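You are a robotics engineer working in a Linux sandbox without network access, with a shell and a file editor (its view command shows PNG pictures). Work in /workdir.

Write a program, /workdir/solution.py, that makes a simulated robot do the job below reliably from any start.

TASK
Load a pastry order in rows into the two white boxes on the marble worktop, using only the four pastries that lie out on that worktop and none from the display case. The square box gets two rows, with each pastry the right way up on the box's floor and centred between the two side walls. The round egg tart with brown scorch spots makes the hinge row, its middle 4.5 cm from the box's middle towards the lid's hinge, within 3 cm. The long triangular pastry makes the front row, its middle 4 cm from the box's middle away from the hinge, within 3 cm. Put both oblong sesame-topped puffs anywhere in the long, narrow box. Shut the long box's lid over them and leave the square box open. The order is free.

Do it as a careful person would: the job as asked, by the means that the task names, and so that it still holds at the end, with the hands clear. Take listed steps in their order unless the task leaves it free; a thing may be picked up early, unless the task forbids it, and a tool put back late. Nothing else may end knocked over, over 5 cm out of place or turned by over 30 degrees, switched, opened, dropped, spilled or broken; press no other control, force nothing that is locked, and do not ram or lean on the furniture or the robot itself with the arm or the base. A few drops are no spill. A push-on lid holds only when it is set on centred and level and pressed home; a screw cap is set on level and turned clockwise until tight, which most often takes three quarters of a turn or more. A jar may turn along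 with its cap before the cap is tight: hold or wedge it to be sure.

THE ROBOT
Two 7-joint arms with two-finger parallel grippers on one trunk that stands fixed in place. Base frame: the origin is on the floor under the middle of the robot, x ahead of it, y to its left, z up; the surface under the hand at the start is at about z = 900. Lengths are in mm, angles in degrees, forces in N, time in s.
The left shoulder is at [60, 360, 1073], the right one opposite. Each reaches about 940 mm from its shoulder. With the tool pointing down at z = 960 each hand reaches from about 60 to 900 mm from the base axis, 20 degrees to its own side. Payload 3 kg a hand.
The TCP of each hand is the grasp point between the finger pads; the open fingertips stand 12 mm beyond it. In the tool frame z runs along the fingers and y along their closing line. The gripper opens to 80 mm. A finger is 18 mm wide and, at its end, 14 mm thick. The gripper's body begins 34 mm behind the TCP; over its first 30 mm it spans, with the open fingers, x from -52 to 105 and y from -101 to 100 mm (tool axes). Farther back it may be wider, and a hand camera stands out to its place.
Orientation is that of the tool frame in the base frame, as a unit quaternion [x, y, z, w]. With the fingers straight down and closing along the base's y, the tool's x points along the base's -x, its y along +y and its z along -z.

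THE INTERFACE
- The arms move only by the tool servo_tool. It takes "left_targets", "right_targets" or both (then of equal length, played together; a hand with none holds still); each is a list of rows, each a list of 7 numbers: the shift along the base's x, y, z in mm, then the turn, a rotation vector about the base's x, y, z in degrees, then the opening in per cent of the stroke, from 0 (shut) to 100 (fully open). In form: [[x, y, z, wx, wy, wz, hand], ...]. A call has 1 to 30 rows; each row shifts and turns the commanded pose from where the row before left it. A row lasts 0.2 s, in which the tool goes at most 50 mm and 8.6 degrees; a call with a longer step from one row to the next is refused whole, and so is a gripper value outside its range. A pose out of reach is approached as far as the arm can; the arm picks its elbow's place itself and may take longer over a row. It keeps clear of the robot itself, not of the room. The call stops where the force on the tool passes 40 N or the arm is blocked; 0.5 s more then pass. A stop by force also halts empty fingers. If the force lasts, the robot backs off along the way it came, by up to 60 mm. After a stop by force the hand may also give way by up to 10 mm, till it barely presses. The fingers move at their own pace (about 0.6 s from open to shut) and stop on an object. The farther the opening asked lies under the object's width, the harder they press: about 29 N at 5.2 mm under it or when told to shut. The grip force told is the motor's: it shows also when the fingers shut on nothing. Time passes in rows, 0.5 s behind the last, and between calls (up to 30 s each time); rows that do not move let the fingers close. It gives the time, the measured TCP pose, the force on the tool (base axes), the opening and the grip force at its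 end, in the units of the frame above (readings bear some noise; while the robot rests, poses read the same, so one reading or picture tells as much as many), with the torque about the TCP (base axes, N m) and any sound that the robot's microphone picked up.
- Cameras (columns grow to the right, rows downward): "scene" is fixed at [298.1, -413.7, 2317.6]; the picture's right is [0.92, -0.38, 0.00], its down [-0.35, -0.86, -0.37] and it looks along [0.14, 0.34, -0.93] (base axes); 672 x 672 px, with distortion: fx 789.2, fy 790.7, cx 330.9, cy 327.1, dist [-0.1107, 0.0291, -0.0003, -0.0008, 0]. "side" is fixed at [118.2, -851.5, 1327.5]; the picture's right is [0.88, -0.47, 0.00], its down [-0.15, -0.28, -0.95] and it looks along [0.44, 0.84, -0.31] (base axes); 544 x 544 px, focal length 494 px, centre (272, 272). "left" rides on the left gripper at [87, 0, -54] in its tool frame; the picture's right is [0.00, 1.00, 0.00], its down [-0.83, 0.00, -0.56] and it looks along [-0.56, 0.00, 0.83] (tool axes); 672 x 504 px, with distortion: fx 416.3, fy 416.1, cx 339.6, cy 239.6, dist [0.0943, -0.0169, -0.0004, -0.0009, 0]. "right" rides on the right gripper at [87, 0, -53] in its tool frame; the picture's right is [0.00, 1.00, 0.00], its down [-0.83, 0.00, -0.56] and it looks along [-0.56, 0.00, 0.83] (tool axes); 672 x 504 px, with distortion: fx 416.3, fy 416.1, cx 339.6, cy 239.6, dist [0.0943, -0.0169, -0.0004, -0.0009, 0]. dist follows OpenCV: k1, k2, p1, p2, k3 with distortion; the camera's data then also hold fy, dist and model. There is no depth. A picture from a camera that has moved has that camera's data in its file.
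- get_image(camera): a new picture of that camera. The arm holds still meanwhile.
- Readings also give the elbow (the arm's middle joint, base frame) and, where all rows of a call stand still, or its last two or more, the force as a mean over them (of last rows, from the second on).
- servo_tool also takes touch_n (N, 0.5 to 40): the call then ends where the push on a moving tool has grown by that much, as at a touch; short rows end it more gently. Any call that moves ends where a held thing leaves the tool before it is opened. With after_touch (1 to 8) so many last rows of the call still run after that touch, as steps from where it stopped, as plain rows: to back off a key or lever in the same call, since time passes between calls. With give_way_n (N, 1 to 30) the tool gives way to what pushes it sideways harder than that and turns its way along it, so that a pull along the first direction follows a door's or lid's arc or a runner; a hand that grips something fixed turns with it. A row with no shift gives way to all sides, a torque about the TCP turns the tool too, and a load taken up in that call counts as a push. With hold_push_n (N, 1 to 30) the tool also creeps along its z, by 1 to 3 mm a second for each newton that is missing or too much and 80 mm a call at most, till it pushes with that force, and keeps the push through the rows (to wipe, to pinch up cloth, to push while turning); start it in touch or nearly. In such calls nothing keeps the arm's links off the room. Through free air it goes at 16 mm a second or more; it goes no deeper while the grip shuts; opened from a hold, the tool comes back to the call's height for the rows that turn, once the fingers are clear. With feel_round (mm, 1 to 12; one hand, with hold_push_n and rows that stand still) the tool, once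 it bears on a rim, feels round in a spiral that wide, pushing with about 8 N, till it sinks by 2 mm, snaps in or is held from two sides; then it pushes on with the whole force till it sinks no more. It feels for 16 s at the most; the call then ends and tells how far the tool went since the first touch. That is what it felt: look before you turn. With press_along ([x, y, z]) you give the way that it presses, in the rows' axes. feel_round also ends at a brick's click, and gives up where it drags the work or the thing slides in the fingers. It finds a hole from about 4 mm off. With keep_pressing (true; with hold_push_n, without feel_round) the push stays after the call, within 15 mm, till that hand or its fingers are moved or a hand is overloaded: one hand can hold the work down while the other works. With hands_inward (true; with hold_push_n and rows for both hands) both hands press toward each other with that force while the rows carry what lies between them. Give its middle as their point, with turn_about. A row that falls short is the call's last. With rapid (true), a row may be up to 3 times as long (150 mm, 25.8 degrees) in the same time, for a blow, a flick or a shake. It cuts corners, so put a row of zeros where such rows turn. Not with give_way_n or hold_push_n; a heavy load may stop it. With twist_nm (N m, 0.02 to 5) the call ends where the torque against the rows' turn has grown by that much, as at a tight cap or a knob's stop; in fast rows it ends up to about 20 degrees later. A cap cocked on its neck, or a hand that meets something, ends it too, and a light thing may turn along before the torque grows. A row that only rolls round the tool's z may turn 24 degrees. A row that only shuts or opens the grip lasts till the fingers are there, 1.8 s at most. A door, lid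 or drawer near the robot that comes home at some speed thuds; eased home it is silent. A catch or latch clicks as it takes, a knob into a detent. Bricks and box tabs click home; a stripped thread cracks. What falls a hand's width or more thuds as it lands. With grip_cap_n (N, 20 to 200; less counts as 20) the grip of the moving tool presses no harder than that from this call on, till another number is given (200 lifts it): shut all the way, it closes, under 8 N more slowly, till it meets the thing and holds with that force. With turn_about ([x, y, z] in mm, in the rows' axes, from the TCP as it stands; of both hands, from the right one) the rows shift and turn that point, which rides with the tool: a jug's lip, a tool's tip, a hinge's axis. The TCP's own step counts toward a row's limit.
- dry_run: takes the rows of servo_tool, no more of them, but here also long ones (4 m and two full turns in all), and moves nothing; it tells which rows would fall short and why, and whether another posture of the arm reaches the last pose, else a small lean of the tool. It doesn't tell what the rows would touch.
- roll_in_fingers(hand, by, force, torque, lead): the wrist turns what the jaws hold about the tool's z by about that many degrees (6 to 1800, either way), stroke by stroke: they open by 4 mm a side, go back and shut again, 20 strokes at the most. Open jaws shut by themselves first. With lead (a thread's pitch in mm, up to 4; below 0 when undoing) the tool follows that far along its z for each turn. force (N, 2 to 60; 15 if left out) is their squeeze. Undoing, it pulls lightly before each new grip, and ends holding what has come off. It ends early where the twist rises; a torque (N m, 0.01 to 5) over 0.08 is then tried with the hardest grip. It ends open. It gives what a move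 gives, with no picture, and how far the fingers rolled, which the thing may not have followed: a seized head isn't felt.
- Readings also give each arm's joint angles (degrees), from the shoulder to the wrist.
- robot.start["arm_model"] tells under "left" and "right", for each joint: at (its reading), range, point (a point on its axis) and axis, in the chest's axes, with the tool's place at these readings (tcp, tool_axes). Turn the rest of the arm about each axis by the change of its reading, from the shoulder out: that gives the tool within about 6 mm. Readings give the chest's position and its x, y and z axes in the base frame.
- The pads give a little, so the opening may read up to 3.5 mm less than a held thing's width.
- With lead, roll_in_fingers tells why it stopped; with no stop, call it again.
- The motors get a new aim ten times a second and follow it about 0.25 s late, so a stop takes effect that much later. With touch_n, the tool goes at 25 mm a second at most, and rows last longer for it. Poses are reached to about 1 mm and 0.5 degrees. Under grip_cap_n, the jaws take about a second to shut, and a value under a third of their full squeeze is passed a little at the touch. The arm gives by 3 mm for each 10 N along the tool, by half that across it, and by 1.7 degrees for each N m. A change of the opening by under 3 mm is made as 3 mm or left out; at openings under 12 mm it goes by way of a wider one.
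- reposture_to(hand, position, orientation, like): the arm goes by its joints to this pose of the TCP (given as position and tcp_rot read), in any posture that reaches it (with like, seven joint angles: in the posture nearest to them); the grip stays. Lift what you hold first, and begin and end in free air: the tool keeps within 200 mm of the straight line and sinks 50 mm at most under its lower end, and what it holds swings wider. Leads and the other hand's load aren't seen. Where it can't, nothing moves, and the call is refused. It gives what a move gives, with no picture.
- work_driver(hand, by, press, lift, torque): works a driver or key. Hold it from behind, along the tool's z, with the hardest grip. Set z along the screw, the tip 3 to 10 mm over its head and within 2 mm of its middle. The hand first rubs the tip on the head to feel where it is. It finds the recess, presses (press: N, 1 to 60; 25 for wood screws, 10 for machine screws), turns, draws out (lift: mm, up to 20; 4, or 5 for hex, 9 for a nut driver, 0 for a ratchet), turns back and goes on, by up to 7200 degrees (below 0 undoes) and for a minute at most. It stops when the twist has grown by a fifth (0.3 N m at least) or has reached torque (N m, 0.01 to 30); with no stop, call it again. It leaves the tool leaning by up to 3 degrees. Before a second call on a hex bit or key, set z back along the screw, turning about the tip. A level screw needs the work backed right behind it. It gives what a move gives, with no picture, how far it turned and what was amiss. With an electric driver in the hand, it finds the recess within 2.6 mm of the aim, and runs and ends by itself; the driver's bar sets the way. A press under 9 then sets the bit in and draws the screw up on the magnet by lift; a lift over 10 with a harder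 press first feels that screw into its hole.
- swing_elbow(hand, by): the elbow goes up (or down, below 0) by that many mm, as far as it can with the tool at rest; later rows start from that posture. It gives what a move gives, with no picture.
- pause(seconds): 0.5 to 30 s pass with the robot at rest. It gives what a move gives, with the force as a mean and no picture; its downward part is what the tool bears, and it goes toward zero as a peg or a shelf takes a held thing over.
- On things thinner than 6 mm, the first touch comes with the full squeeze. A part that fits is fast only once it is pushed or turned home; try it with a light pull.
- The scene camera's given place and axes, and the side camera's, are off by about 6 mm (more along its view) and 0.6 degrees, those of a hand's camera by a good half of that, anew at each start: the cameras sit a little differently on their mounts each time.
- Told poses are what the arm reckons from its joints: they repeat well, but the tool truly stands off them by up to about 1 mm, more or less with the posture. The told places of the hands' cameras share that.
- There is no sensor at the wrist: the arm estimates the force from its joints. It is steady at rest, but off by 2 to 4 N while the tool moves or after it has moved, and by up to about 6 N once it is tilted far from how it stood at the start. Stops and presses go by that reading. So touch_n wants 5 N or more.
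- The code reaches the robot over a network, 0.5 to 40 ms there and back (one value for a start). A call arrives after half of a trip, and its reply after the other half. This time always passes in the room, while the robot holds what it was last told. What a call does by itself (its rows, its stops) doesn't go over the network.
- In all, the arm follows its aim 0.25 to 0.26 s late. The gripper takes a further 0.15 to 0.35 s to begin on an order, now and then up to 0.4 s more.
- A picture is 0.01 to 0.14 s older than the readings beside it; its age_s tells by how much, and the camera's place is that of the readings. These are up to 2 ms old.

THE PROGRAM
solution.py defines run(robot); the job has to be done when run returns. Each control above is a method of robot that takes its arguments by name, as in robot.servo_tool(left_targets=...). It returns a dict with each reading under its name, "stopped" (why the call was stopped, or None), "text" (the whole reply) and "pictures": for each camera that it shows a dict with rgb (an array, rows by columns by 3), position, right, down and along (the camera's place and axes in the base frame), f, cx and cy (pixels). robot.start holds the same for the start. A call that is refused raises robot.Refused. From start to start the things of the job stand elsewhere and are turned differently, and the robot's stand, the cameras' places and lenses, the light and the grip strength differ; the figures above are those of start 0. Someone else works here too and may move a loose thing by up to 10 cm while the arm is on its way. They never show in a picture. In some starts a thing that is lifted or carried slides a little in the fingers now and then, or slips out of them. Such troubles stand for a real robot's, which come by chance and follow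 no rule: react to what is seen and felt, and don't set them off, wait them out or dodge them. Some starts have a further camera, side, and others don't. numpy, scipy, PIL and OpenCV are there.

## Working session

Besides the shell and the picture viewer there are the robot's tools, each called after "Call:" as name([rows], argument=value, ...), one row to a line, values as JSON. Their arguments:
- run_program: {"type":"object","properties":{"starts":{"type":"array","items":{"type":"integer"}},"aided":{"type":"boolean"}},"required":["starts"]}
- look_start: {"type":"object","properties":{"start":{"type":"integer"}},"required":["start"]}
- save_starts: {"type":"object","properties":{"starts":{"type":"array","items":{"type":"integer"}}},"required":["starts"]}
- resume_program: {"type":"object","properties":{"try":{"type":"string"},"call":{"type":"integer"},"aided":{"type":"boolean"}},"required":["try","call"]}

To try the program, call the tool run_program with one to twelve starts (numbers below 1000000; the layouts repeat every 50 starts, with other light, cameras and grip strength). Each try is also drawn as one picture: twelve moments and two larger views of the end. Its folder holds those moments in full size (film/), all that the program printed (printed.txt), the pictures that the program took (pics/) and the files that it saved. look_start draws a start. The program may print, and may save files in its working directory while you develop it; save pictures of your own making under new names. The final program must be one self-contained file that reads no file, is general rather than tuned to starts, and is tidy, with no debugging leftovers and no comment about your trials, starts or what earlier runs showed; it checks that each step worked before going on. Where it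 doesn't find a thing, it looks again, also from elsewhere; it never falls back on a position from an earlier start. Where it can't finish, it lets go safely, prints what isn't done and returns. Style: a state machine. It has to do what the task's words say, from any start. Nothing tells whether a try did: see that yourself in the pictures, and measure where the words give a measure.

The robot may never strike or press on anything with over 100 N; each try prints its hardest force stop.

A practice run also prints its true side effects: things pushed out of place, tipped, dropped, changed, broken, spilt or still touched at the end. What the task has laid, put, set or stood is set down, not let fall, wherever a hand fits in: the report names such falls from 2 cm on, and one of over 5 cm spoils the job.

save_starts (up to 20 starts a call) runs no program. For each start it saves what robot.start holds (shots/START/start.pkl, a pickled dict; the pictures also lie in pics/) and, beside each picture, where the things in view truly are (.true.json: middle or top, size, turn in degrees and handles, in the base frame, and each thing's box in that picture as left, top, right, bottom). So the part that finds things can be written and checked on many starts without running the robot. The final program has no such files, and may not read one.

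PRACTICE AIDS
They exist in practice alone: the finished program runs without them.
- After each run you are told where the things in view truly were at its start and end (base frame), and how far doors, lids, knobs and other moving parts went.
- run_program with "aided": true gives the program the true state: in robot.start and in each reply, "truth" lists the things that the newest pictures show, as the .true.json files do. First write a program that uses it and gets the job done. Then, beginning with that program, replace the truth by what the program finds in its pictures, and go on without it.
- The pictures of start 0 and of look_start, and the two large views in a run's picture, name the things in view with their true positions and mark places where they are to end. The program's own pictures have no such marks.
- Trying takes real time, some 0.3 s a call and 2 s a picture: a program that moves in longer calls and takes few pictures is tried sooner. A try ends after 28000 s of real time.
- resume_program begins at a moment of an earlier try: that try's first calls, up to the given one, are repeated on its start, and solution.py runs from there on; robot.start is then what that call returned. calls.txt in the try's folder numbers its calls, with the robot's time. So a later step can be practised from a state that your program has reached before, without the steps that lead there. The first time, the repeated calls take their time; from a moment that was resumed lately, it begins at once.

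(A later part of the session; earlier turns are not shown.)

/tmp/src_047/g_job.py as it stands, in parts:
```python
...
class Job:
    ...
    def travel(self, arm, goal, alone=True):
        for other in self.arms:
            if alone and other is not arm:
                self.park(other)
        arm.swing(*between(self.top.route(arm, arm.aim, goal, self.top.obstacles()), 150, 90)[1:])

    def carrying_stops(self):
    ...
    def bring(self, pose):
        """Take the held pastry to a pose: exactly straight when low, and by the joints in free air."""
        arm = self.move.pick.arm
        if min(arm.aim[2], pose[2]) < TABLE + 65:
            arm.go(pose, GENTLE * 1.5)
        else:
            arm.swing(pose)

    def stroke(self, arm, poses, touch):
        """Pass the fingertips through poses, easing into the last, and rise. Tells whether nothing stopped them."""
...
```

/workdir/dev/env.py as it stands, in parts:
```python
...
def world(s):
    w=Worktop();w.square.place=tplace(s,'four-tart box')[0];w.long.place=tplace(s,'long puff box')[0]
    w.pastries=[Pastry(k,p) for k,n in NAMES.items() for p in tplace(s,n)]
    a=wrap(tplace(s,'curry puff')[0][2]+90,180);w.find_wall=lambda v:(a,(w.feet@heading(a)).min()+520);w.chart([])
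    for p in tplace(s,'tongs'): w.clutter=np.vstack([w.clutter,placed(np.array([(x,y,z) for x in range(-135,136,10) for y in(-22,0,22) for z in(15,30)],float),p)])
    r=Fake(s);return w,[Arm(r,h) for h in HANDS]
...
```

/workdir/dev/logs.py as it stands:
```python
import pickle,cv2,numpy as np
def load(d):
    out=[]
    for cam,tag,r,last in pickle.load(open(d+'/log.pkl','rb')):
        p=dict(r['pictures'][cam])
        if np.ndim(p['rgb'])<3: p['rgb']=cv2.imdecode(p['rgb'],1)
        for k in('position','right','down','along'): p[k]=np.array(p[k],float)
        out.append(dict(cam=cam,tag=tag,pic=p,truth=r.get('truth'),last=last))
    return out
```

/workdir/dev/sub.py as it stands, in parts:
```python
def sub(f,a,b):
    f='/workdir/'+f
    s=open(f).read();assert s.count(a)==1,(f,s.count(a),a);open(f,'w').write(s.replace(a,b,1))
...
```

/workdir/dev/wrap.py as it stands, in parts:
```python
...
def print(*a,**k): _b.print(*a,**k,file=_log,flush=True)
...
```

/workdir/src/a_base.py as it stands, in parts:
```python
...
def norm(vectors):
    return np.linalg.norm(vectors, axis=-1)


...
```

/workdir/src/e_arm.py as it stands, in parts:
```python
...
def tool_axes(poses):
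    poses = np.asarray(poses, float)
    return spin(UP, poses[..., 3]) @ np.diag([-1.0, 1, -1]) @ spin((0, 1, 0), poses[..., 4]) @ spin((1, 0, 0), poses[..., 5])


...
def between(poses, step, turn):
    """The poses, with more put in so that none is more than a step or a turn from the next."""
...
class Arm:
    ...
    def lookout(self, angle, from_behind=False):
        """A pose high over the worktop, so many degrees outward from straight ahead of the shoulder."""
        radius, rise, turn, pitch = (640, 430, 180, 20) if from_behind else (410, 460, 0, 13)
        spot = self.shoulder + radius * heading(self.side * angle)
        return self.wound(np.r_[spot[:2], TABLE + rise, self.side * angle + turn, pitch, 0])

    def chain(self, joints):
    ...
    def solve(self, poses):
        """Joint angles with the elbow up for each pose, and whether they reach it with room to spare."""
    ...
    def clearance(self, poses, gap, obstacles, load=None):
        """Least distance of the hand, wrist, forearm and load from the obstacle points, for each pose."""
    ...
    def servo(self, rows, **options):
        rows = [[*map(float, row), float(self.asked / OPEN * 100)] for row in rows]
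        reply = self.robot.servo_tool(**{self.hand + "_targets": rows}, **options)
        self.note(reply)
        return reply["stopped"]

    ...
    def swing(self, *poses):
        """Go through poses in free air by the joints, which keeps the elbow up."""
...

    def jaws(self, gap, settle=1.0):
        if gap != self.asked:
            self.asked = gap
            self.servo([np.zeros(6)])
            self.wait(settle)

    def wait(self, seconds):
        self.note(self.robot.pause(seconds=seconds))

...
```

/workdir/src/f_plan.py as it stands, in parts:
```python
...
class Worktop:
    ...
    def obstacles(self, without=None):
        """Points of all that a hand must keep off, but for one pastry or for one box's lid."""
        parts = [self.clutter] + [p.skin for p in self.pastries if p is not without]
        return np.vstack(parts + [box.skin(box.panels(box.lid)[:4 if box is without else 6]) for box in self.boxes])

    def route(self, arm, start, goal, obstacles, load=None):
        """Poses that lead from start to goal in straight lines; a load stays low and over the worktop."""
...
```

```bash
cd /workdir; export OMP_NUM_THREADS=1; cat > /tmp/r54.py <<'E'
exec(open('/workdir/dev/env.py').read())
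w,arms=world(4);arm=arms[0];w.long.lid=0;w.pastries=[p for p in w.pastries if p.shape is not SESAME]
obs=w.obstacles();goal=np.array([447,319,1008,-33,-33,0.]);arm.gap=80
P=between(w.route(arm,arm.lookout(45),goal,obs),150,90);print(P.round());J=arm.solve(P)[0];print(J.round())
def topose(q):
    tcp,axes,_,_=arm.chain(q);e=Rotation.from_matrix(axes@np.diag([-1.,1,-1])).as_euler('ZYX',degrees=True)*[1,1,-1];return np.c_[tcp,e]
for a,b,qa,qb in zip(P,P[1:],J,J[1:]):
    print('line ',arm.clearance(np.linspace(a,b,9),80,obs).round());Q=topose(np.linspace(qa,qb,9));print('joint',arm.clearance(Q,80,obs).round(),abs(Q-np.linspace(a,b,9)).max(0).round())
E
python /tmp/r54.py; grep -E "found|box #" runs/051_start54/out.txt | head -5 | cut -c1-420; grep -n -E "in_place|sight" runs/051_start54/out.txt | head -22 | cut -c1-120
```

```text
[[ 350.  650. 1360.   45.   13.    0.]
 [ 373.  574. 1272.   26.    2.    0.]
 [ 395.  499. 1184.    6.  -10.    0.]
 [ 418.  424. 1096.  -14.  -22.    0.]
 [ 441.  348. 1008.  -33.  -33.    0.]
 [ 447.  319. 1008.  -33.  -33.    0.]]
[[-45. -11.   0.  85.   0. 119.   0.]
 [-34. -30.   0. 118.  -0.  93.  -9.]
 [-24. -42.   0. 143.   3.  70. -19.]
 [-13. -46.   0. 161.  13.  46. -34.]
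 [  2. -34.   0. 169.  47.  22. -72.]
 [  8. -32.   0. 169.  47.  19. -66.]]
line  [30. 30. 30. 30. 30. 30. 30. 30. 30.]
joint [30. 30. 30. 30. 30. 30. 30. 30. 30.] [4. 2. 4. 0. 0. 0.]
line  [30. 30. 30. 30. 30. 30. 30. 30. 30.]
joint [30. 30. 30. 30. 30. 30. 30. 30. 30.] [4. 1. 1. 0. 0. 1.]
line  [30. 30. 30. 30. 30. 30. 30. 30. 30.]
joint [30. 30. 30. 30. 30. 30. 30. 30. 30.] [7. 2. 1. 1. 0. 1.]
line  [30. 30. 30. 19. 14. 14. 13. 12. 14.]
joint [30. 30. 26. 13.  2.  1.  3.  6. 14.] [11. 11.  3.  1.  2.  3.]
line  [14. 14. 12. 11. 11. 10.  9.  8.  8.]
joint [14. 14. 12. 11. 11. 10.  9.  8.  8.] [0. 0. 0. 0. 0. 0.]
  found [('ses', [594.0, 105.0, 92.0]), ('egg', [536.0, 525.0, 18.0]), ('ses', [436.0, 13.0, 114.0]), ('tri', [473.0, 306.0, 267.0])] [array([623.7, 256. ,  86.5]), array([ 624.4, -159.2,  178.4])] 1554 [(array([ 4.4,  2.6, -6.2]), array([0.2, 0.2, 0.1])), (array([-0.7, -3.3, -0.2]), array([ 0.2, -0.1, -0.1]))] cpu 24
  box #71 square box 0.50 [623.3 256.8  86.8] lid 115 changed [-0.5  0.8  0.2] err [-0.7 -0.2 -0.2] z 901 tilt 0 [115.0]
  box #86 long box 0.51 [ 624.2 -158.7  178.6] lid 98 changed [-0.2  0.5  0.2] err [ 0.2  0.3 -0.4] z 901 tilt 0 [98.0]
  found [('ses', [594.0, 106.0, 92.0]), ('egg', [536.0, 526.0, 18.0]), ('ses', [436.0, 13.0, 114.0]), ('tri', [474.0, 306.0, 267.0])] [array([623.3, 256.8,  86.8]), array([ 624.2, -158.7,  178.6])] 1544 [(array([ 4.4,  2.6, -6.2]), array([0.2, 0.2, 0.1])), (array([-0.7, -3.3, -0.2]), array([ 0.2, -0.1, -0.1]))] cpu 10
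  box #297 long box 0.46 [ 624.9 -159.8  178.2] lid 98 changed [ 0.2 -0.1  0.1] err [0.9 0.2 0.2] z 901 tilt 0 [98.0]
11:  sight #92 ses True 0.91 [437.1  12.3 112.5] err [-0.9  2.3  0.5] z 919 tilt 0 
13:  sight #94 ses True 1.05 [437.4  11.8 112.1] err [-0.6  1.8  0.1] z 919 tilt 0 
32:  in_place #131 True 0.50 [0.6 0.8 0.1] err [ 0.8  1.1 -0.2] z 901 tilt 0
43:  in_place #148 True 0.52 [ 0.4 -0.5 -0.2] err [ 1.2  0.6 -0.4] z 901 tilt 0
44:  sight #148 ses True 0.92 [ 588.2 -157.9  268.2] err [1.2 2.1 1.2] z 923 tilt 0 
50:  sight #165 ses True 0.97 [594.5 104.   91.2] err [-0.5  2.   0.2] z 919 tilt 0 
52:  sight #167 ses True 1.02 [594.3 104.   91.2] err [-0.7  2.   0.2] z 919 tilt 0 
77:  sight #212 ses True 0.95 [647.   18.4  92.9] err [-1.   1.4 -0.1] z 919 tilt 0 
83:  sight #229 ses True 0.98 [647.2  19.3  92.5] err [-0.8  2.3 -0.5] z 919 tilt 0 
85:  sight #231 ses True 1.09 [647.1  19.4  92.5] err [-0.9  2.4 -0.5] z 919 tilt 0 
104:  in_place #268 True 0.47 [-1.1  0.6 -0.2] err [ 0.1  1.3 -0.7] z 901 tilt 0
115:  in_place #286 True 0.54 [ 0.6 -2.  -0.2] err [0.7 0.3 0.1] z 901 tilt 0
116:  sight #286 ses True 0.79 [ 660.  -159.8  268.9] err [ 0.   2.2 -0.1] z 923 tilt 0 
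149:  sight #353 tri True 0.73 [472.3 307.6 267.3] err [-3.7  0.6  0.3] z 918 tilt 0 
151:  sight #355 tri True 0.84 [472.  308.1 267.3] err [-4.   1.1  0.3] z 918 tilt 0 
162:  sight #387 tri True 0.89 [450.1 430.6 266.2] err [-2.9  0.6  0.2] z 918 tilt 0 
167:  sight #390 tri True 0.84 [451.3 430.6 265.8] err [-1.7  0.6 -0.2] z 918 tilt 0 
169:  sight #392 tri True 0.86 [451.8 430.6 266. ] err [-1.2  0.6  0. ] z 918 tilt 0 
188:  in_place #430 False 0.03 [-0.2  0.3  0.2] err [-66.7  91.8 -14.2] z 901 tilt 0
206:  sight #465 tri True 0.84 [450.8 430.  266.9] err [-1.2 -1.  -0.1] z 918 tilt 0 
211:  sight #468 tri True 0.76 [450.8 430.1 266.8] err [-1.2 -0.9 -0.2] z 918 tilt 0 
213:  sight #470 tri True 0.82 [451.  430.1 266.4] err [-1.  -0.9 -0.6] z 918 tilt 0 
```

Call:
resume_program(try="051_start54", call=347, aided=true)

```text
start 54: the program ran to its end; ended at 490 s after 6 calls; force stops 0; side effects: none; picture: runs/053_start54/film.png
truly, at the start (base frame, mm): portuguese egg tart middle [537.0, 525.0, 915.0], turned -122.0 degrees; four-tart box top [624.0, 257.0, 901.0], turned 87.0 degrees; curry puff middle [476.0, 307.0, 918.0], turned -93.0 degrees; sesame pork puff middle [595.0, 102.0, 919.0], turned 91.0 degrees; long puff box top [624.0, -159.0, 901.0], turned 179.0 degrees; sesame pork puff middle [438.0, 10.0, 919.0], turned 112.0 degrees; long puff box lid middle [623.0, -216.0, 1008.0], turned to 98.0 degrees (shut 0.0, open 115.0); four-tart box lid middle [493.0, 264.0, 1038.0], turned to 115.0 degrees (shut 0.0, open 115.0); four-tart box middle [624.0, 257.0, 925.0], turned 87.0 degrees; long puff box middle [624.0, -159.0, 926.0], turned 179.0 degrees; tongs middle [588.0, -324.0, 915.0], turned -3.0 degrees
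truly, at the end (base frame, mm): portuguese egg tart middle [537.0, 525.0, 915.0], turned -122.0 degrees; four-tart box top [624.0, 257.0, 901.0], turned 87.0 degrees; curry puff middle [476.0, 307.0, 918.0], turned -93.0 degrees; sesame pork puff middle [660.0, -162.0, 923.0], turned 89.0 degrees; sesame pork puff middle [588.0, -161.0, 923.0], turned 87.0 degrees; long puff box lid middle [625.0, -154.0, 952.0], turned to -0.0 degrees (shut 0.0, open 115.0); four-tart box lid middle [493.0, 264.0, 1038.0], turned to 115.0 degrees (shut 0.0, open 115.0); four-tart box middle [624.0, 257.0, 925.0], turned 87.0 degrees; tea bag sachet middle [740.0, 612.0, 910.0], turned -94.0 degrees
truly, parts that move: long puff box lid turns from 0 (shut) to 115 (open) degrees: 98 at the start, -0 to 98 on the way, -0 at the end; four-tart box lid turns from 0 (shut) to 115 (open) degrees: 115 at the start, 115 to 115 on the way, 115 at the end
[418.1, 422.9, 1095.6] [0.117, 0.975, -0.021, 0.185] [349.7, -649.8, 1360.0]
[([493.0, 264.0, 1038.0], 115.0), ([624.0, 257.0, 925.0], 87.0)]
[([493.0, 264.0, 1038.0], 115.0), ([624.0, 257.0, 925.0], 87.0)]
[([493.0, 264.0, 1038.0], 115.0), ([624.0, 257.0, 925.0], 87.0)]
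```

```bash
cd /workdir; cat > solution.py <<'E'
def run(robot):
    def show(tag,r): print(tag,r['time_s'],r['left_position'],r['left_ft_force'],r['left_finger_gap'],r['left_grasp_force'],r['stopped'])
    show('start',robot.start)
    for i in range(3):
        show('pause',robot.pause(seconds=0.6))
    for i in range(2):
        show('step',robot.servo_tool(left_targets=[[0,0,-0.7,0,0,0,20]]))
        show('pause',robot.pause(seconds=0.6))
E
```

```text
(no output)
```

Call:
resume_program(try="051_start86", call=406)

```text
start 86: the program ran to its end; ended at 566 s after 7 calls; force stops 1, the hardest at 40 N; side effects: curry puff is still touched; picture: runs/054_start86/film.png
truly, at the start (base frame, mm): portuguese egg tart middle [549.0, 481.0, 915.0], turned -65.0 degrees; four-tart box top [637.0, 119.0, 901.0], turned 90.0 degrees; curry puff middle [410.0, 171.0, 918.0], turned -87.0 degrees; sesame pork puff middle [470.0, -137.0, 919.0], turned 46.0 degrees; long puff box top [670.0, -126.0, 901.0], turned 151.0 degrees; sesame pork puff middle [637.0, -351.0, 919.0], turned 155.0 degrees; long puff box lid middle [642.0, -177.0, 1008.0], turned to 98.0 degrees (shut 0.0, open 115.0); four-tart box lid middle [506.0, 120.0, 1038.0], turned to 115.0 degrees (shut 0.0, open 115.0); long puff box middle [670.0, -126.0, 926.0], turned 151.0 degrees; four-tart box middle [637.0, 119.0, 925.0], turned 90.0 degrees; tongs middle [598.0, -532.0, 915.0], turned 3.0 degrees
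truly, at the end (base frame, mm): portuguese egg tart middle [549.0, 481.0, 915.0], turned -65.0 degrees; four-tart box top [637.0, 119.0, 901.0], turned 90.0 degrees; curry puff middle [413.0, 169.0, 916.0], turned -87.0 degrees; sesame pork puff middle [638.0, -109.0, 923.0], turned -119.0 degrees; long puff box top [670.0, -126.0, 901.0], turned 151.0 degrees; sesame pork puff middle [702.0, -144.0, 923.0], turned 61.0 degrees; long puff box lid middle [673.0, -121.0, 952.0], turned to -0.0 degrees (shut 0.0, open 115.0); four-tart box lid middle [506.0, 120.0, 1038.0], turned to 115.0 degrees (shut 0.0, open 115.0); four-tart box middle [637.0, 119.0, 925.0], turned 90.0 degrees; long puff box middle [670.0, -126.0, 926.0], turned 151.0 degrees
truly, parts that move: long puff box lid turns from 0 (shut) to 115 (open) degrees: 98 at the start, -0 to 98 on the way, -0 at the end; four-tart box lid turns from 0 (shut) to 115 (open) degrees: 115 at the start, 115 to 115 on the way, 115 at the end
start 558.9 [401.5, 169.8, 944.1] [-0.2, 0.2, 4.6] 16.5 0.5 stopped (left hand): the force on the tool passed its limit at 40 N (the readings are from after the stop); the commanded pose is now the measured one
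pause 560.0 [401.6, 170.0, 943.8] [0.1, 0.2, 4.3] 16.5 0.1 None
pause 561.1 [401.6, 170.0, 943.6] [0.1, 0.5, 4.2] 16.5 0.1 None
pause 562.3 [401.4, 169.9, 944.2] [-1.4, -0.5, 5.9] 16.5 0.1 None
step 563.0 [401.6, 169.7, 943.3] [-1.0, -0.1, 4.7] 16.5 0.0 None
pause 564.1 [401.9, 169.7, 943.0] [-0.4, -0.3, 3.9] 16.5 0.2 None
step 564.9 [401.8, 169.5, 942.6] [-1.3, -0.4, 5.1] 16.5 0.1 None
pause 566.0 [401.6, 169.6, 942.9] [-0.3, -0.8, 2.1] 16.5 0.3 None
```

```bash
cd /workdir; export OMP_NUM_THREADS=1 OPENBLAS_NUM_THREADS=1; cat dev/t_route.py dev/mkroutes.py
cat > /tmp/e.py <<'E'
import sys;sys.path.insert(0,'/workdir/dev')
from sub import sub
sub('src/e_arm.py','''    def jaws(self, gap, settle=1.0):
        if gap != self.asked:
            self.asked = gap
            self.servo([np.zeros(6)])
            self.wait(settle)
''','''    def glide(self, goal, obstacles, load=None):
        """Swing along the straight line to a pose. The joints move in arcs, so the pieces are short where room is scarce."""
        poses = between([self.aim, goal], 150, 90)
        for _ in range(3):
            joints, middles = self.solve(poses)[0], (poses[1:] + poses[:-1]) / 2
            tcp, axes, _, _ = self.chain((joints[1:] + joints[:-1]) / 2)
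            stray = norm(tcp - middles[:, :3]) + 100 * norm(axes - tool_axes(middles)).max(1)
            room = [self.clearance(np.linspace(a, b, 7), self.gap, obstacles, load).min() for a, b in zip(poses, poses[1:])]
            split = np.flatnonzero(stray > np.maximum(room, 5) / 4)
            poses = np.insert(poses, split + 1, middles[split], axis=0)
        self.swing(*poses[1:])

    def jaws(self, gap):
        if gap != self.asked:
            self.asked = gap
            self.servo([np.zeros(6)])
            self.wait(1.0)
''')
sub('src/g_job.py','''        arm.swing(*between(self.top.route(arm, arm.aim, goal, self.top.obstacles()), 150, 90)[1:])
''','''        obstacles = self.top.obstacles()
        for pose in self.top.route(arm, arm.aim, goal, obstacles)[1:]:
            arm.glide(pose, obstacles)
''')
sub('src/g_job.py','''        else:
            arm.swing(pose)
''','''        else:
            arm.glide(pose, self.top.obstacles(self.move.pastry), self.load)
''')
E
python /tmp/e.py; grep -n "jaws(.*,.*)" src/*.py; cat src/*.py | sed -n 737p
```

```text
exec(open('dev/rq.py').read())
for s in map(int,sys.argv[1:]):
    o=[];t0=time.time()
    for w,arm,a,b,ob,L in problems(s):
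        t=time.time()
        try:
            R=w.route(arm,a,b,ob,L);D=between(list(R),10,900)
            if L: o.append(f"{L.shape.name[:3]} n{len(R)} z{R[:,2].max():.0f}"+(f" out{(~w.supports(D,0)).sum()}/{(~w.supports(D,-30)).sum()}" if not w.supports(D,0).all() else ''))
            elif len(R)>5: o.append(f'n{len(R)}')
        except Trouble: o.append('NOWAY'+str(bool(L)))
        if time.time()-t>10: o.append(f'slow{time.time()-t:.0f}')
    print(s,' | '.join(o),round(time.time()-t0),flush=True)
"""collect route problems of layouts into /tmp/routes_N.pkl"""
__name__='x';exec(open('dev/plans.py').read())
for s in map(int,sys.argv[1:]):
    Q=[]
    def rec(self,arm,start,goal,ob,load=None):
        Q.append(dict(s=s,hand=arm.hand,gap=arm.gap,start=start,goal=goal,ob=ob,load=load and (load.shape.name,load.origin,load.axes),boxes=[(b.place,b.lid) for b in self.boxes],pl=[p.place for p in self.pastries]));return np.array([start,goal])
    Worktop.route=rec;r=simulate(s,world(s)[0]);print(s,r,flush=True);pickle.dump(Q,open(f'/workdir/data/routes_{s}.pkl','wb'))
src/e_arm.py:239:    def jaws(self, gap):
src/g_job.py:138:                    arm.jaws(min(arm.asked + 10, OPEN))
            points = (points[(points[:, 2] > -100) & (norm(points[:, :2]) < 150 + np.maximum(points[:, 2], 0))] @ axes[i]).astype(np.float32)
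```

```bash
cd /workdir && wc -l src/*.py && cat src/a_base.py src/e_arm.py
```

```text
  114 src/a_base.py
  192 src/b_view.py
  158 src/c_box.py
  157 src/d_pastry.py
  272 src/e_arm.py
  458 src/f_plan.py
  468 src/g_job.py
 1819 total
"""Load a pastry order into two boxes and shut the long one.

Lengths are in mm, angles in degrees, forces in N; places are in the robot's base frame.
"""
import itertools
import math
from collections import Counter
from contextlib import suppress
from dataclasses import dataclass
from enum import Enum, auto
from functools import cache, cached_property, lru_cache

import cv2
import numpy as np
from scipy.sparse.csgraph import dijkstra
from scipy.spatial import KDTree
from scipy.spatial.transform import Rotation

HANDS = ("left", "right")
TABLE, FLOOR = 900.0, 4.0
UP = np.array([0.0, 0.0, 1.0])


class Trouble(Exception):
    """A step did not work out."""


# ---------------------------------------------------------------- geometry

def heading(yaw):
    return np.array([math.cos(math.radians(yaw)), math.sin(math.radians(yaw)), 0.0])


def bearing(vector):
    return math.degrees(math.atan2(vector[1], vector[0]))


def wrap(angle, period=360.0):
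    return (angle + period / 2) % period - period / 2


def norm(vectors):
    return np.linalg.norm(vectors, axis=-1)


def spin(axis, angles):
    """Rotation matrices about a unit axis, one for each angle."""
    x, y, z = axis
    k = np.array([[0, -z, y], [z, 0, -x], [-y, x, 0]], float)
    a = np.radians(angles)[..., None, None]
    return np.eye(3) + np.sin(a) * k + (1 - np.cos(a)) * (k @ k)


def placed(points, places):
    """Points of a thing that stands on the worktop, for each of its places (x, y, yaw)."""
    places = np.asarray(places, float)
    origin = places[..., None, :3] * [1, 1, 0] + TABLE * UP
    return points @ spin(UP, -places[..., 2]) + origin


def level_grid(low, high, pitch, z):
    """Rows of points between two corners, at a height over the worktop."""
    xs, ys = np.meshgrid(np.arange(low[0], high[0], pitch), np.arange(low[1], high[1], pitch))
    return np.dstack([xs, ys, np.full(xs.shape, TABLE + z)])


def dotted(corners, spacing):
    """Evenly spaced points along a polyline, and its direction at each of them."""
    points, directions = [], []
    corners = np.asarray(corners, float)
    for a, b in zip(corners, corners[1:]):
        count = max(1, round(norm(b - a) / spacing))
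        points += [a + (b - a) * (i + 0.5) / count for i in range(count)]
        directions += [(b - a) / norm(b - a)] * count
    return np.array(points), np.array(directions)


def best_of(score, rows):
    """The parameter row that a score rates highest."""
    return rows[np.concatenate([score(rows[i:i + 400]) for i in range(0, len(rows), 400)]).argmax()]


def climb(score, start, steps, levels):
    """Local maximum of a score that rates many parameter rows at once, by ever finer steps."""
    best, steps = np.array(start, float), np.array(steps, float)
    moves = np.array(list(itertools.product((0, -1, 1), repeat=len(best))))
    for _ in range(levels):
        for _ in range(12):
            values = score(best + moves * steps)
            winner = int(values.argmax())
            best = best + moves[winner] * steps
            if winner == 0:
                break
        steps /= 2
    return best, float(values[winner])


def cheapest_path(costs, passable):
    """The nodes of the cheapest path from node 0 to node 1, if any. Legs are tested only as they are needed."""
    passable = cache(passable)
    for _ in range(1200):
        totals, after = dijkstra(costs, indices=1, return_predecessors=True)
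        if totals[0] == np.inf:
            break
        path = [0]
        while path[-1] != 1:
            path.append(after[path[-1]])
        blocked = next((leg for leg in sorted(zip(path, path[1:]), key=min) if not passable(*leg)), None)
        if not blocked:
            return path
        costs[blocked] = costs[blocked[::-1]] = np.inf
    return []


# ---------------------------------------------------------------- arms

# A pose is (x, y, z, yaw, pitch, roll). With the last three at 0 the fingers point down and the
# camera is on the robot's side; yaw is not wrapped, so it also tells which way the wrist is wound.
OPEN, TOUCH, BRISK, GENTLE = 80.0, 7.0, 90.0, 35.0
CAMERA, GAZE = np.array([87.0, 0.0, -54.0]), np.array([-0.56, 0.0, 0.83])
# Blocks as (x0, x1, y0, y1, z0, z1) in the tool frame, mirrored in y; the fingers' y counts from the pad.
FINGER_BLOCKS = np.array([(-9, 9, 0, 15, -7, 11), (-10, 10, 4, 21, -16, -6), (-10, 10, 10, 26, -36, -15)], float)
HAND_BLOCKS = np.array([(-17, 17, -102, 102, -60, -34), (-23, 23, -102, 102, -108, -55), (-52, 0, -17, 17, -84, -44),
                        (-44, 44, -30, 30, -160, -108)], float)
HAND_RODS = (((93, 0, -63), (92, 0, -63), 20), ((20, 0, -96), (85, 0, -68), 8), ((0, 0, -140), (0, 0, -260), 46))


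def tool_axes(poses):
    poses = np.asarray(poses, float)
    return spin(UP, poses[..., 3]) @ np.diag([-1.0, 1, -1]) @ spin((0, 1, 0), poses[..., 4]) @ spin((1, 0, 0), poses[..., 5])


def shifted(pose, shift):
    return pose + np.r_[shift, 0, 0, 0]


def at_height(pose, z):
    return np.r_[pose[:2], z, pose[3:]]


def between(poses, step, turn):
    """The poses, with more put in so that none is more than a step or a turn from the next."""
    dense = [poses[0]]
    for a, b in zip(poses, poses[1:]):
        count = max(1, math.ceil(max(norm((b - a)[:3]) / step, abs(b - a)[3:].sum() / turn)))
        dense += list(np.linspace(a, b, count + 1)[1:])
    return np.array(dense)


def rod_distance(points, a, b):
    offset, rod = points - a, b - a
    share = np.clip((offset * rod).sum(-1) / (rod * rod).sum(-1), 0, 1)
    return norm(offset - share[..., None] * rod)


def eased(stopped):
    """Whether a move was stopped because the grip eased; only a look tells whether the load has gone."""
    return "left the tool" in (stopped or "")


class Arm:
    """One arm: its kinematics and bulk, its moves and its camera."""

    def __init__(self, robot, hand):
        self.robot, self.hand, self.side = robot, hand, 1 if hand == "left" else -1
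        model, chest = robot.start["arm_model"][hand], np.array(robot.start["chest axes"])
        origin = np.array(robot.start["chest position"])
        self.rest, self.limits = np.array(model["at"]), np.array(model["range"])
        self.pivots, self.axles = np.array(model["point"]) @ chest + origin, np.array(model["axis"]) @ chest
        self.axles /= norm(self.axles)[:, None]
        self.rest_tcp = np.array(model["tcp"]) @ chest + origin
        self.rest_axes = Rotation.from_matrix((np.array(model["tool_axes"]) @ chest).T).as_matrix()
        self.shoulder = self.pivots[0]
        self.rods = HAND_RODS + (((0, 0, -130), (0, 64 * self.side, -130), 32),)
        self.mount = np.zeros((2, 3))
        self.note(robot.start)
        self.aim, self.asked = self.pose, min(self.gap, OPEN)

    def winding(self, pose):
        """By how many half turns the pose has the wrist wound from the middle of its range."""
        return (pose[3] - bearing(pose[:3] - self.shoulder) - self.side * self.limits[6].mean()) / 180

    def wound(self, pose):
        """The pose with its yaw taken into the range that the wrist can turn through."""
        return pose - np.array([0, 0, 0, 360, 0, 0]) * round(self.winding(pose) / 2)

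    def lookout(self, angle, from_behind=False):
        """A pose high over the worktop, so many degrees outward from straight ahead of the shoulder."""
        radius, rise, turn, pitch = (640, 430, 180, 20) if from_behind else (410, 460, 0, 13)
        spot = self.shoulder + radius * heading(self.side * angle)
        return self.wound(np.r_[spot[:2], TABLE + rise, self.side * angle + turn, pitch, 0])

    def chain(self, joints):
        turn, shift = np.tile(np.eye(3), (len(joints), 1, 1)), np.zeros((len(joints), 3))
        pivots, axles = [], []
        for j, (pivot, axle) in enumerate(zip(self.pivots, self.axles)):
            pivots.append(turn @ pivot + shift)
            axles.append(turn @ axle)
            turn = turn @ spin(axle, joints[:, j] - self.rest[j])
            shift = pivots[-1] - turn @ pivot
        return turn @ self.rest_tcp + shift, turn @ self.rest_axes, np.stack(pivots, 1), np.stack(axles, 1)

    def solve(self, poses):
        """Joint angles with the elbow up for each pose, and whether they reach it with room to spare."""
        out = poses[:, :3] - self.shoulder
        azimuth, goal = np.degrees(np.arctan2(out[:, 1], out[:, 0])), tool_axes(poses)
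        joints = np.tile([0.0, 20, 0, 95, 0, 100, 0], (len(poses), 1))
        joints[:, 0], joints[:, 6] = -self.side * azimuth, self.side * (poses[:, 3] - azimuth)
        for _ in range(14):
            tcp, axes, pivots, axles = self.chain(joints)
            error = np.hstack([(poses[:, :3] - tcp) / 300, np.cross(axes, goal, axis=1).sum(2) / 2])
            effect = np.dstack([np.cross(axles, tcp[:, None] - pivots) / 300, axles])
            effect[:, 2] = 0
            step = (effect @ np.linalg.solve(effect.transpose(0, 2, 1) @ effect + 1e-3 * np.eye(6), error[..., None]))[..., 0]
            joints += np.degrees(step / np.maximum(1, abs(step).max(1, keepdims=True) / 0.5))
        spare = np.minimum(joints - self.limits[:, 0], self.limits[:, 1] - joints).min(1)
        return joints, (norm(error) < 0.003) & (spare > 4) & (joints[:, 3] > 40)

    def clearance(self, poses, gap, obstacles, load=None):
        """Least distance of the hand, wrist, forearm and load from the obstacle points, for each pose."""
        joints, reached = self.solve(poses)
        _, axes, pivots, axles = self.chain(joints)
        blocks = np.vstack([FINGER_BLOCKS + np.array([0, 0, 1, 1, 0, 0]) * gap / 2, HAND_BLOCKS]).astype(np.float32)
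        corners = np.array([[(x, side * y, z) for side in (-1, 1) for x, y, z in itertools.product(*block.reshape(3, 2))]
                            for block in blocks])
        room = np.full(len(poses), -99.0)
        for i in np.flatnonzero(reached):
            tcp, up = poses[i, :3], axes[i, 2]
            points = obstacles - tcp
            points = (points[(points[:, 2] > -100) & (norm(points[:, :2]) < 150 + np.maximum(points[:, 2], 0))] @ axes[i]).astype(np.float32)
            tips, *others = tcp[2] - TABLE + np.r_[(corners @ up).min(1), np.dot(HAND_RODS[0][0], up) - HAND_RODS[0][2]]
            least = min(4 * tips + 10, *others)  # The fingertips alone may skim the worktop.
            if len(points):
                x, y, z = points[:, :1], abs(points[:, 1:2]), points[:, 2:]
                over = [np.maximum(blocks[:, 2 * k] - v, v - blocks[:, 2 * k + 1]) for k, v in enumerate((x, y, z))]
                deepest = np.maximum.reduce(over).min()
                least = min(least, deepest if deepest < 0 else np.sqrt(sum(np.maximum(o, 0) ** 2 for o in over).min()))
                wrist, back = (pivots[i, 5] - tcp) @ axes[i], axles[i, 4] @ axes[i]
                back = back * np.sign(axles[i, 4] @ (pivots[i, 3] - pivots[i, 5]))
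                aside = self.side * np.cross(wrist, UP) / norm(wrist[:2])
                rods = self.rods + (() if points[:, 2].min() > -110 else (
                    (wrist * UP, wrist, 52), (wrist, wrist + 80 * aside, 59),
                    (wrist + 88 * aside, wrist + 80 * aside + 150 * back, 48),
                    (wrist + 45 * aside + 180 * back, wrist + 300 * back, 62)))
                for a, b, radius in rods:
                    least = min(least, rod_distance(points, np.float32(a), np.float32(b)).min() - radius)
                if load is not None:
                    least = min(least, load.distance(points))
            room[i] = min(least, 30)
        return room

    def note(self, reply):
        self.gap, self.squeeze = reply[self.hand + "_finger_gap"], reply[self.hand + "_grasp_force"]
        self.support = reply[self.hand + "_ft_force"][2]
        self.tcp = np.array(reply[self.hand + "_position"], float)
        self.axes = Rotation.from_quat(reply[self.hand + "_tcp_rot"]).as_matrix()
        yaw, pitch, roll = Rotation.from_matrix(self.axes @ np.diag([-1.0, 1, -1])).as_euler("ZYX", degrees=True)
        about = bearing(self.tcp - self.shoulder) + self.side * reply[self.hand + "_joint angles"][6]
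        self.pose = np.r_[self.tcp, about + wrap(yaw - about), pitch, -roll]

    def servo(self, rows, **options):
        rows = [[*map(float, row), float(self.asked / OPEN * 100)] for row in rows]
        reply = self.robot.servo_tool(**{self.hand + "_targets": rows}, **options)
        self.note(reply)
        return reply["stopped"]

    def follow(self, goal, speed, touch=None):
        """Go straight to a pose. Gives the reason if a force stopped the hand on the way."""
        for _ in range(8):
            poses = between([self.aim, goal], speed * 0.2, min(8.0, speed / 15))
            axes = Rotation.from_matrix(tool_axes(poses))
            rows = np.hstack([np.diff(poses[:, :3], axis=0), (axes[1:] * axes[:-1].inv()).as_rotvec(degrees=True)])
            calls = (self.servo(rows[i:i + 30], **({"touch_n": touch} if touch else {})) for i in range(0, len(rows), 30))
            stopped = next(filter(None, calls), None)
            off = self.pose - goal
            self.aim = self.pose if stopped or norm(off[:3]) > 2 or norm(off[3:]) > 1.5 else goal
            if not eased(stopped):
                break
        return stopped

    def go(self, goal, speed):
        stopped = self.follow(goal, speed)
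        if not stopped and self.aim is not goal:
            stopped = self.follow(goal, speed / 2)
        if stopped or norm(self.pose - goal) > 6:
            raise Trouble(f"the {self.hand} hand did not get there: {stopped or 'out of reach'}")

    def lower(self, goal, speed, touch=TOUCH):
        """Go to a pose, stopping at a touch. Tells whether the hand got there."""
        self.follow(goal, speed, touch)
        return norm(self.tcp - goal[:3]) < 4

    def wedge(self, gap):
        """Rise, set the jaws to a gap and ease them down the pastry's sides. Tells whether they got back down.

        This presses soft food much less than closing the jaws on it does.
        """
        z = self.aim[2]
        self.go(shifted(self.aim, 27 * UP), GENTLE)
        self.jaws(gap)
        self.asked += 1.0  # Too small a change to move the jaws; it keeps them from clamping once they touch.
        free = self.support
        for _ in range(25):
            if self.tcp[2] < z + 0.8 or self.aim[2] < z - 3 or self.support - free > 15:
                break
            self.step_down(min(2.5, self.tcp[2] - z))
        self.wait(0.5)
        return self.tcp[2] < z + 3.5

    def bear_down(self, force, depth):
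        """Go down in tiny steps till the fingertips bear on something with a force. Tells whether they do."""
        readings = []
        for _ in range(round(depth / 0.7)):
            self.step_down(0.7)
            readings.append(self.support)
            if self.support - np.percentile(readings, 40) > force:
                self.wait(0.6)
                if self.support - np.percentile(readings, 40) > force:
                    return True
        return False

    def step_down(self, step):
        stopped = self.servo([(0, 0, -step, 0, 0, 0)])
        self.aim = self.pose if stopped else shifted(self.aim, -step * UP)

    def swing(self, *poses):
        """Go through poses in free air by the joints, which keeps the elbow up."""
        for pose, joints in zip(poses, self.solve(np.array(poses))[0]):
            for _ in range(4):
                reply = self.robot.reposture_to(hand=self.hand, position=pose[:3].tolist(), like=joints.tolist(),
                                                orientation=Rotation.from_matrix(tool_axes(pose)).as_quat().tolist())
                self.note(reply)
                if not eased(reply["stopped"]):
                    break
            self.aim = self.pose
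            if norm(self.pose - pose) > 15:
                raise Trouble(f"the {self.hand} arm was held up")
        self.wait(0.6)
        self.aim = self.pose

    def glide(self, goal, obstacles, load=None):
        """Swing along the straight line to a pose. The joints move in arcs, so the pieces are short where room is scarce."""
        poses = between([self.aim, goal], 150, 90)
        for _ in range(3):
            joints, middles = self.solve(poses)[0], (poses[1:] + poses[:-1]) / 2
            tcp, axes, _, _ = self.chain((joints[1:] + joints[:-1]) / 2)
            stray = norm(tcp - middles[:, :3]) + 100 * norm(axes - tool_axes(middles)).max(1)
            room = [self.clearance(np.linspace(a, b, 7), self.gap, obstacles, load).min() for a, b in zip(poses, poses[1:])]
            split = np.flatnonzero(stray > np.maximum(room, 5) / 4)
            poses = np.insert(poses, split + 1, middles[split], axis=0)
        self.swing(*poses[1:])

    def jaws(self, gap):
        if gap != self.asked:
            self.asked = gap
            self.servo([np.zeros(6)])
            self.wait(1.0)

    def wait(self, seconds):
        self.note(self.robot.pause(seconds=seconds))

    def pinch(self):
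        """The force between the jaws, as a mean of the noisy readings."""
        total = self.squeeze
        for _ in range(4):
            self.wait(0.5)
            total += self.squeeze
        return total / 5

    def holds(self):
        return self.squeeze > 0.9 or self.pinch() > 0.33

    def look(self):
        picture = self.robot.get_image(camera=self.hand)["pictures"][self.hand]
        return View(picture, self.tcp, self.axes, self.gap, self.mount)

    def pan(self, poses):
        """Views from poses high over the worktop; the hand then goes back to rest."""
        views = []
        for pose in poses:
            self.swing(pose)
            views.append(self.look())
        self.swing(self.lookout(45))
        return views
```

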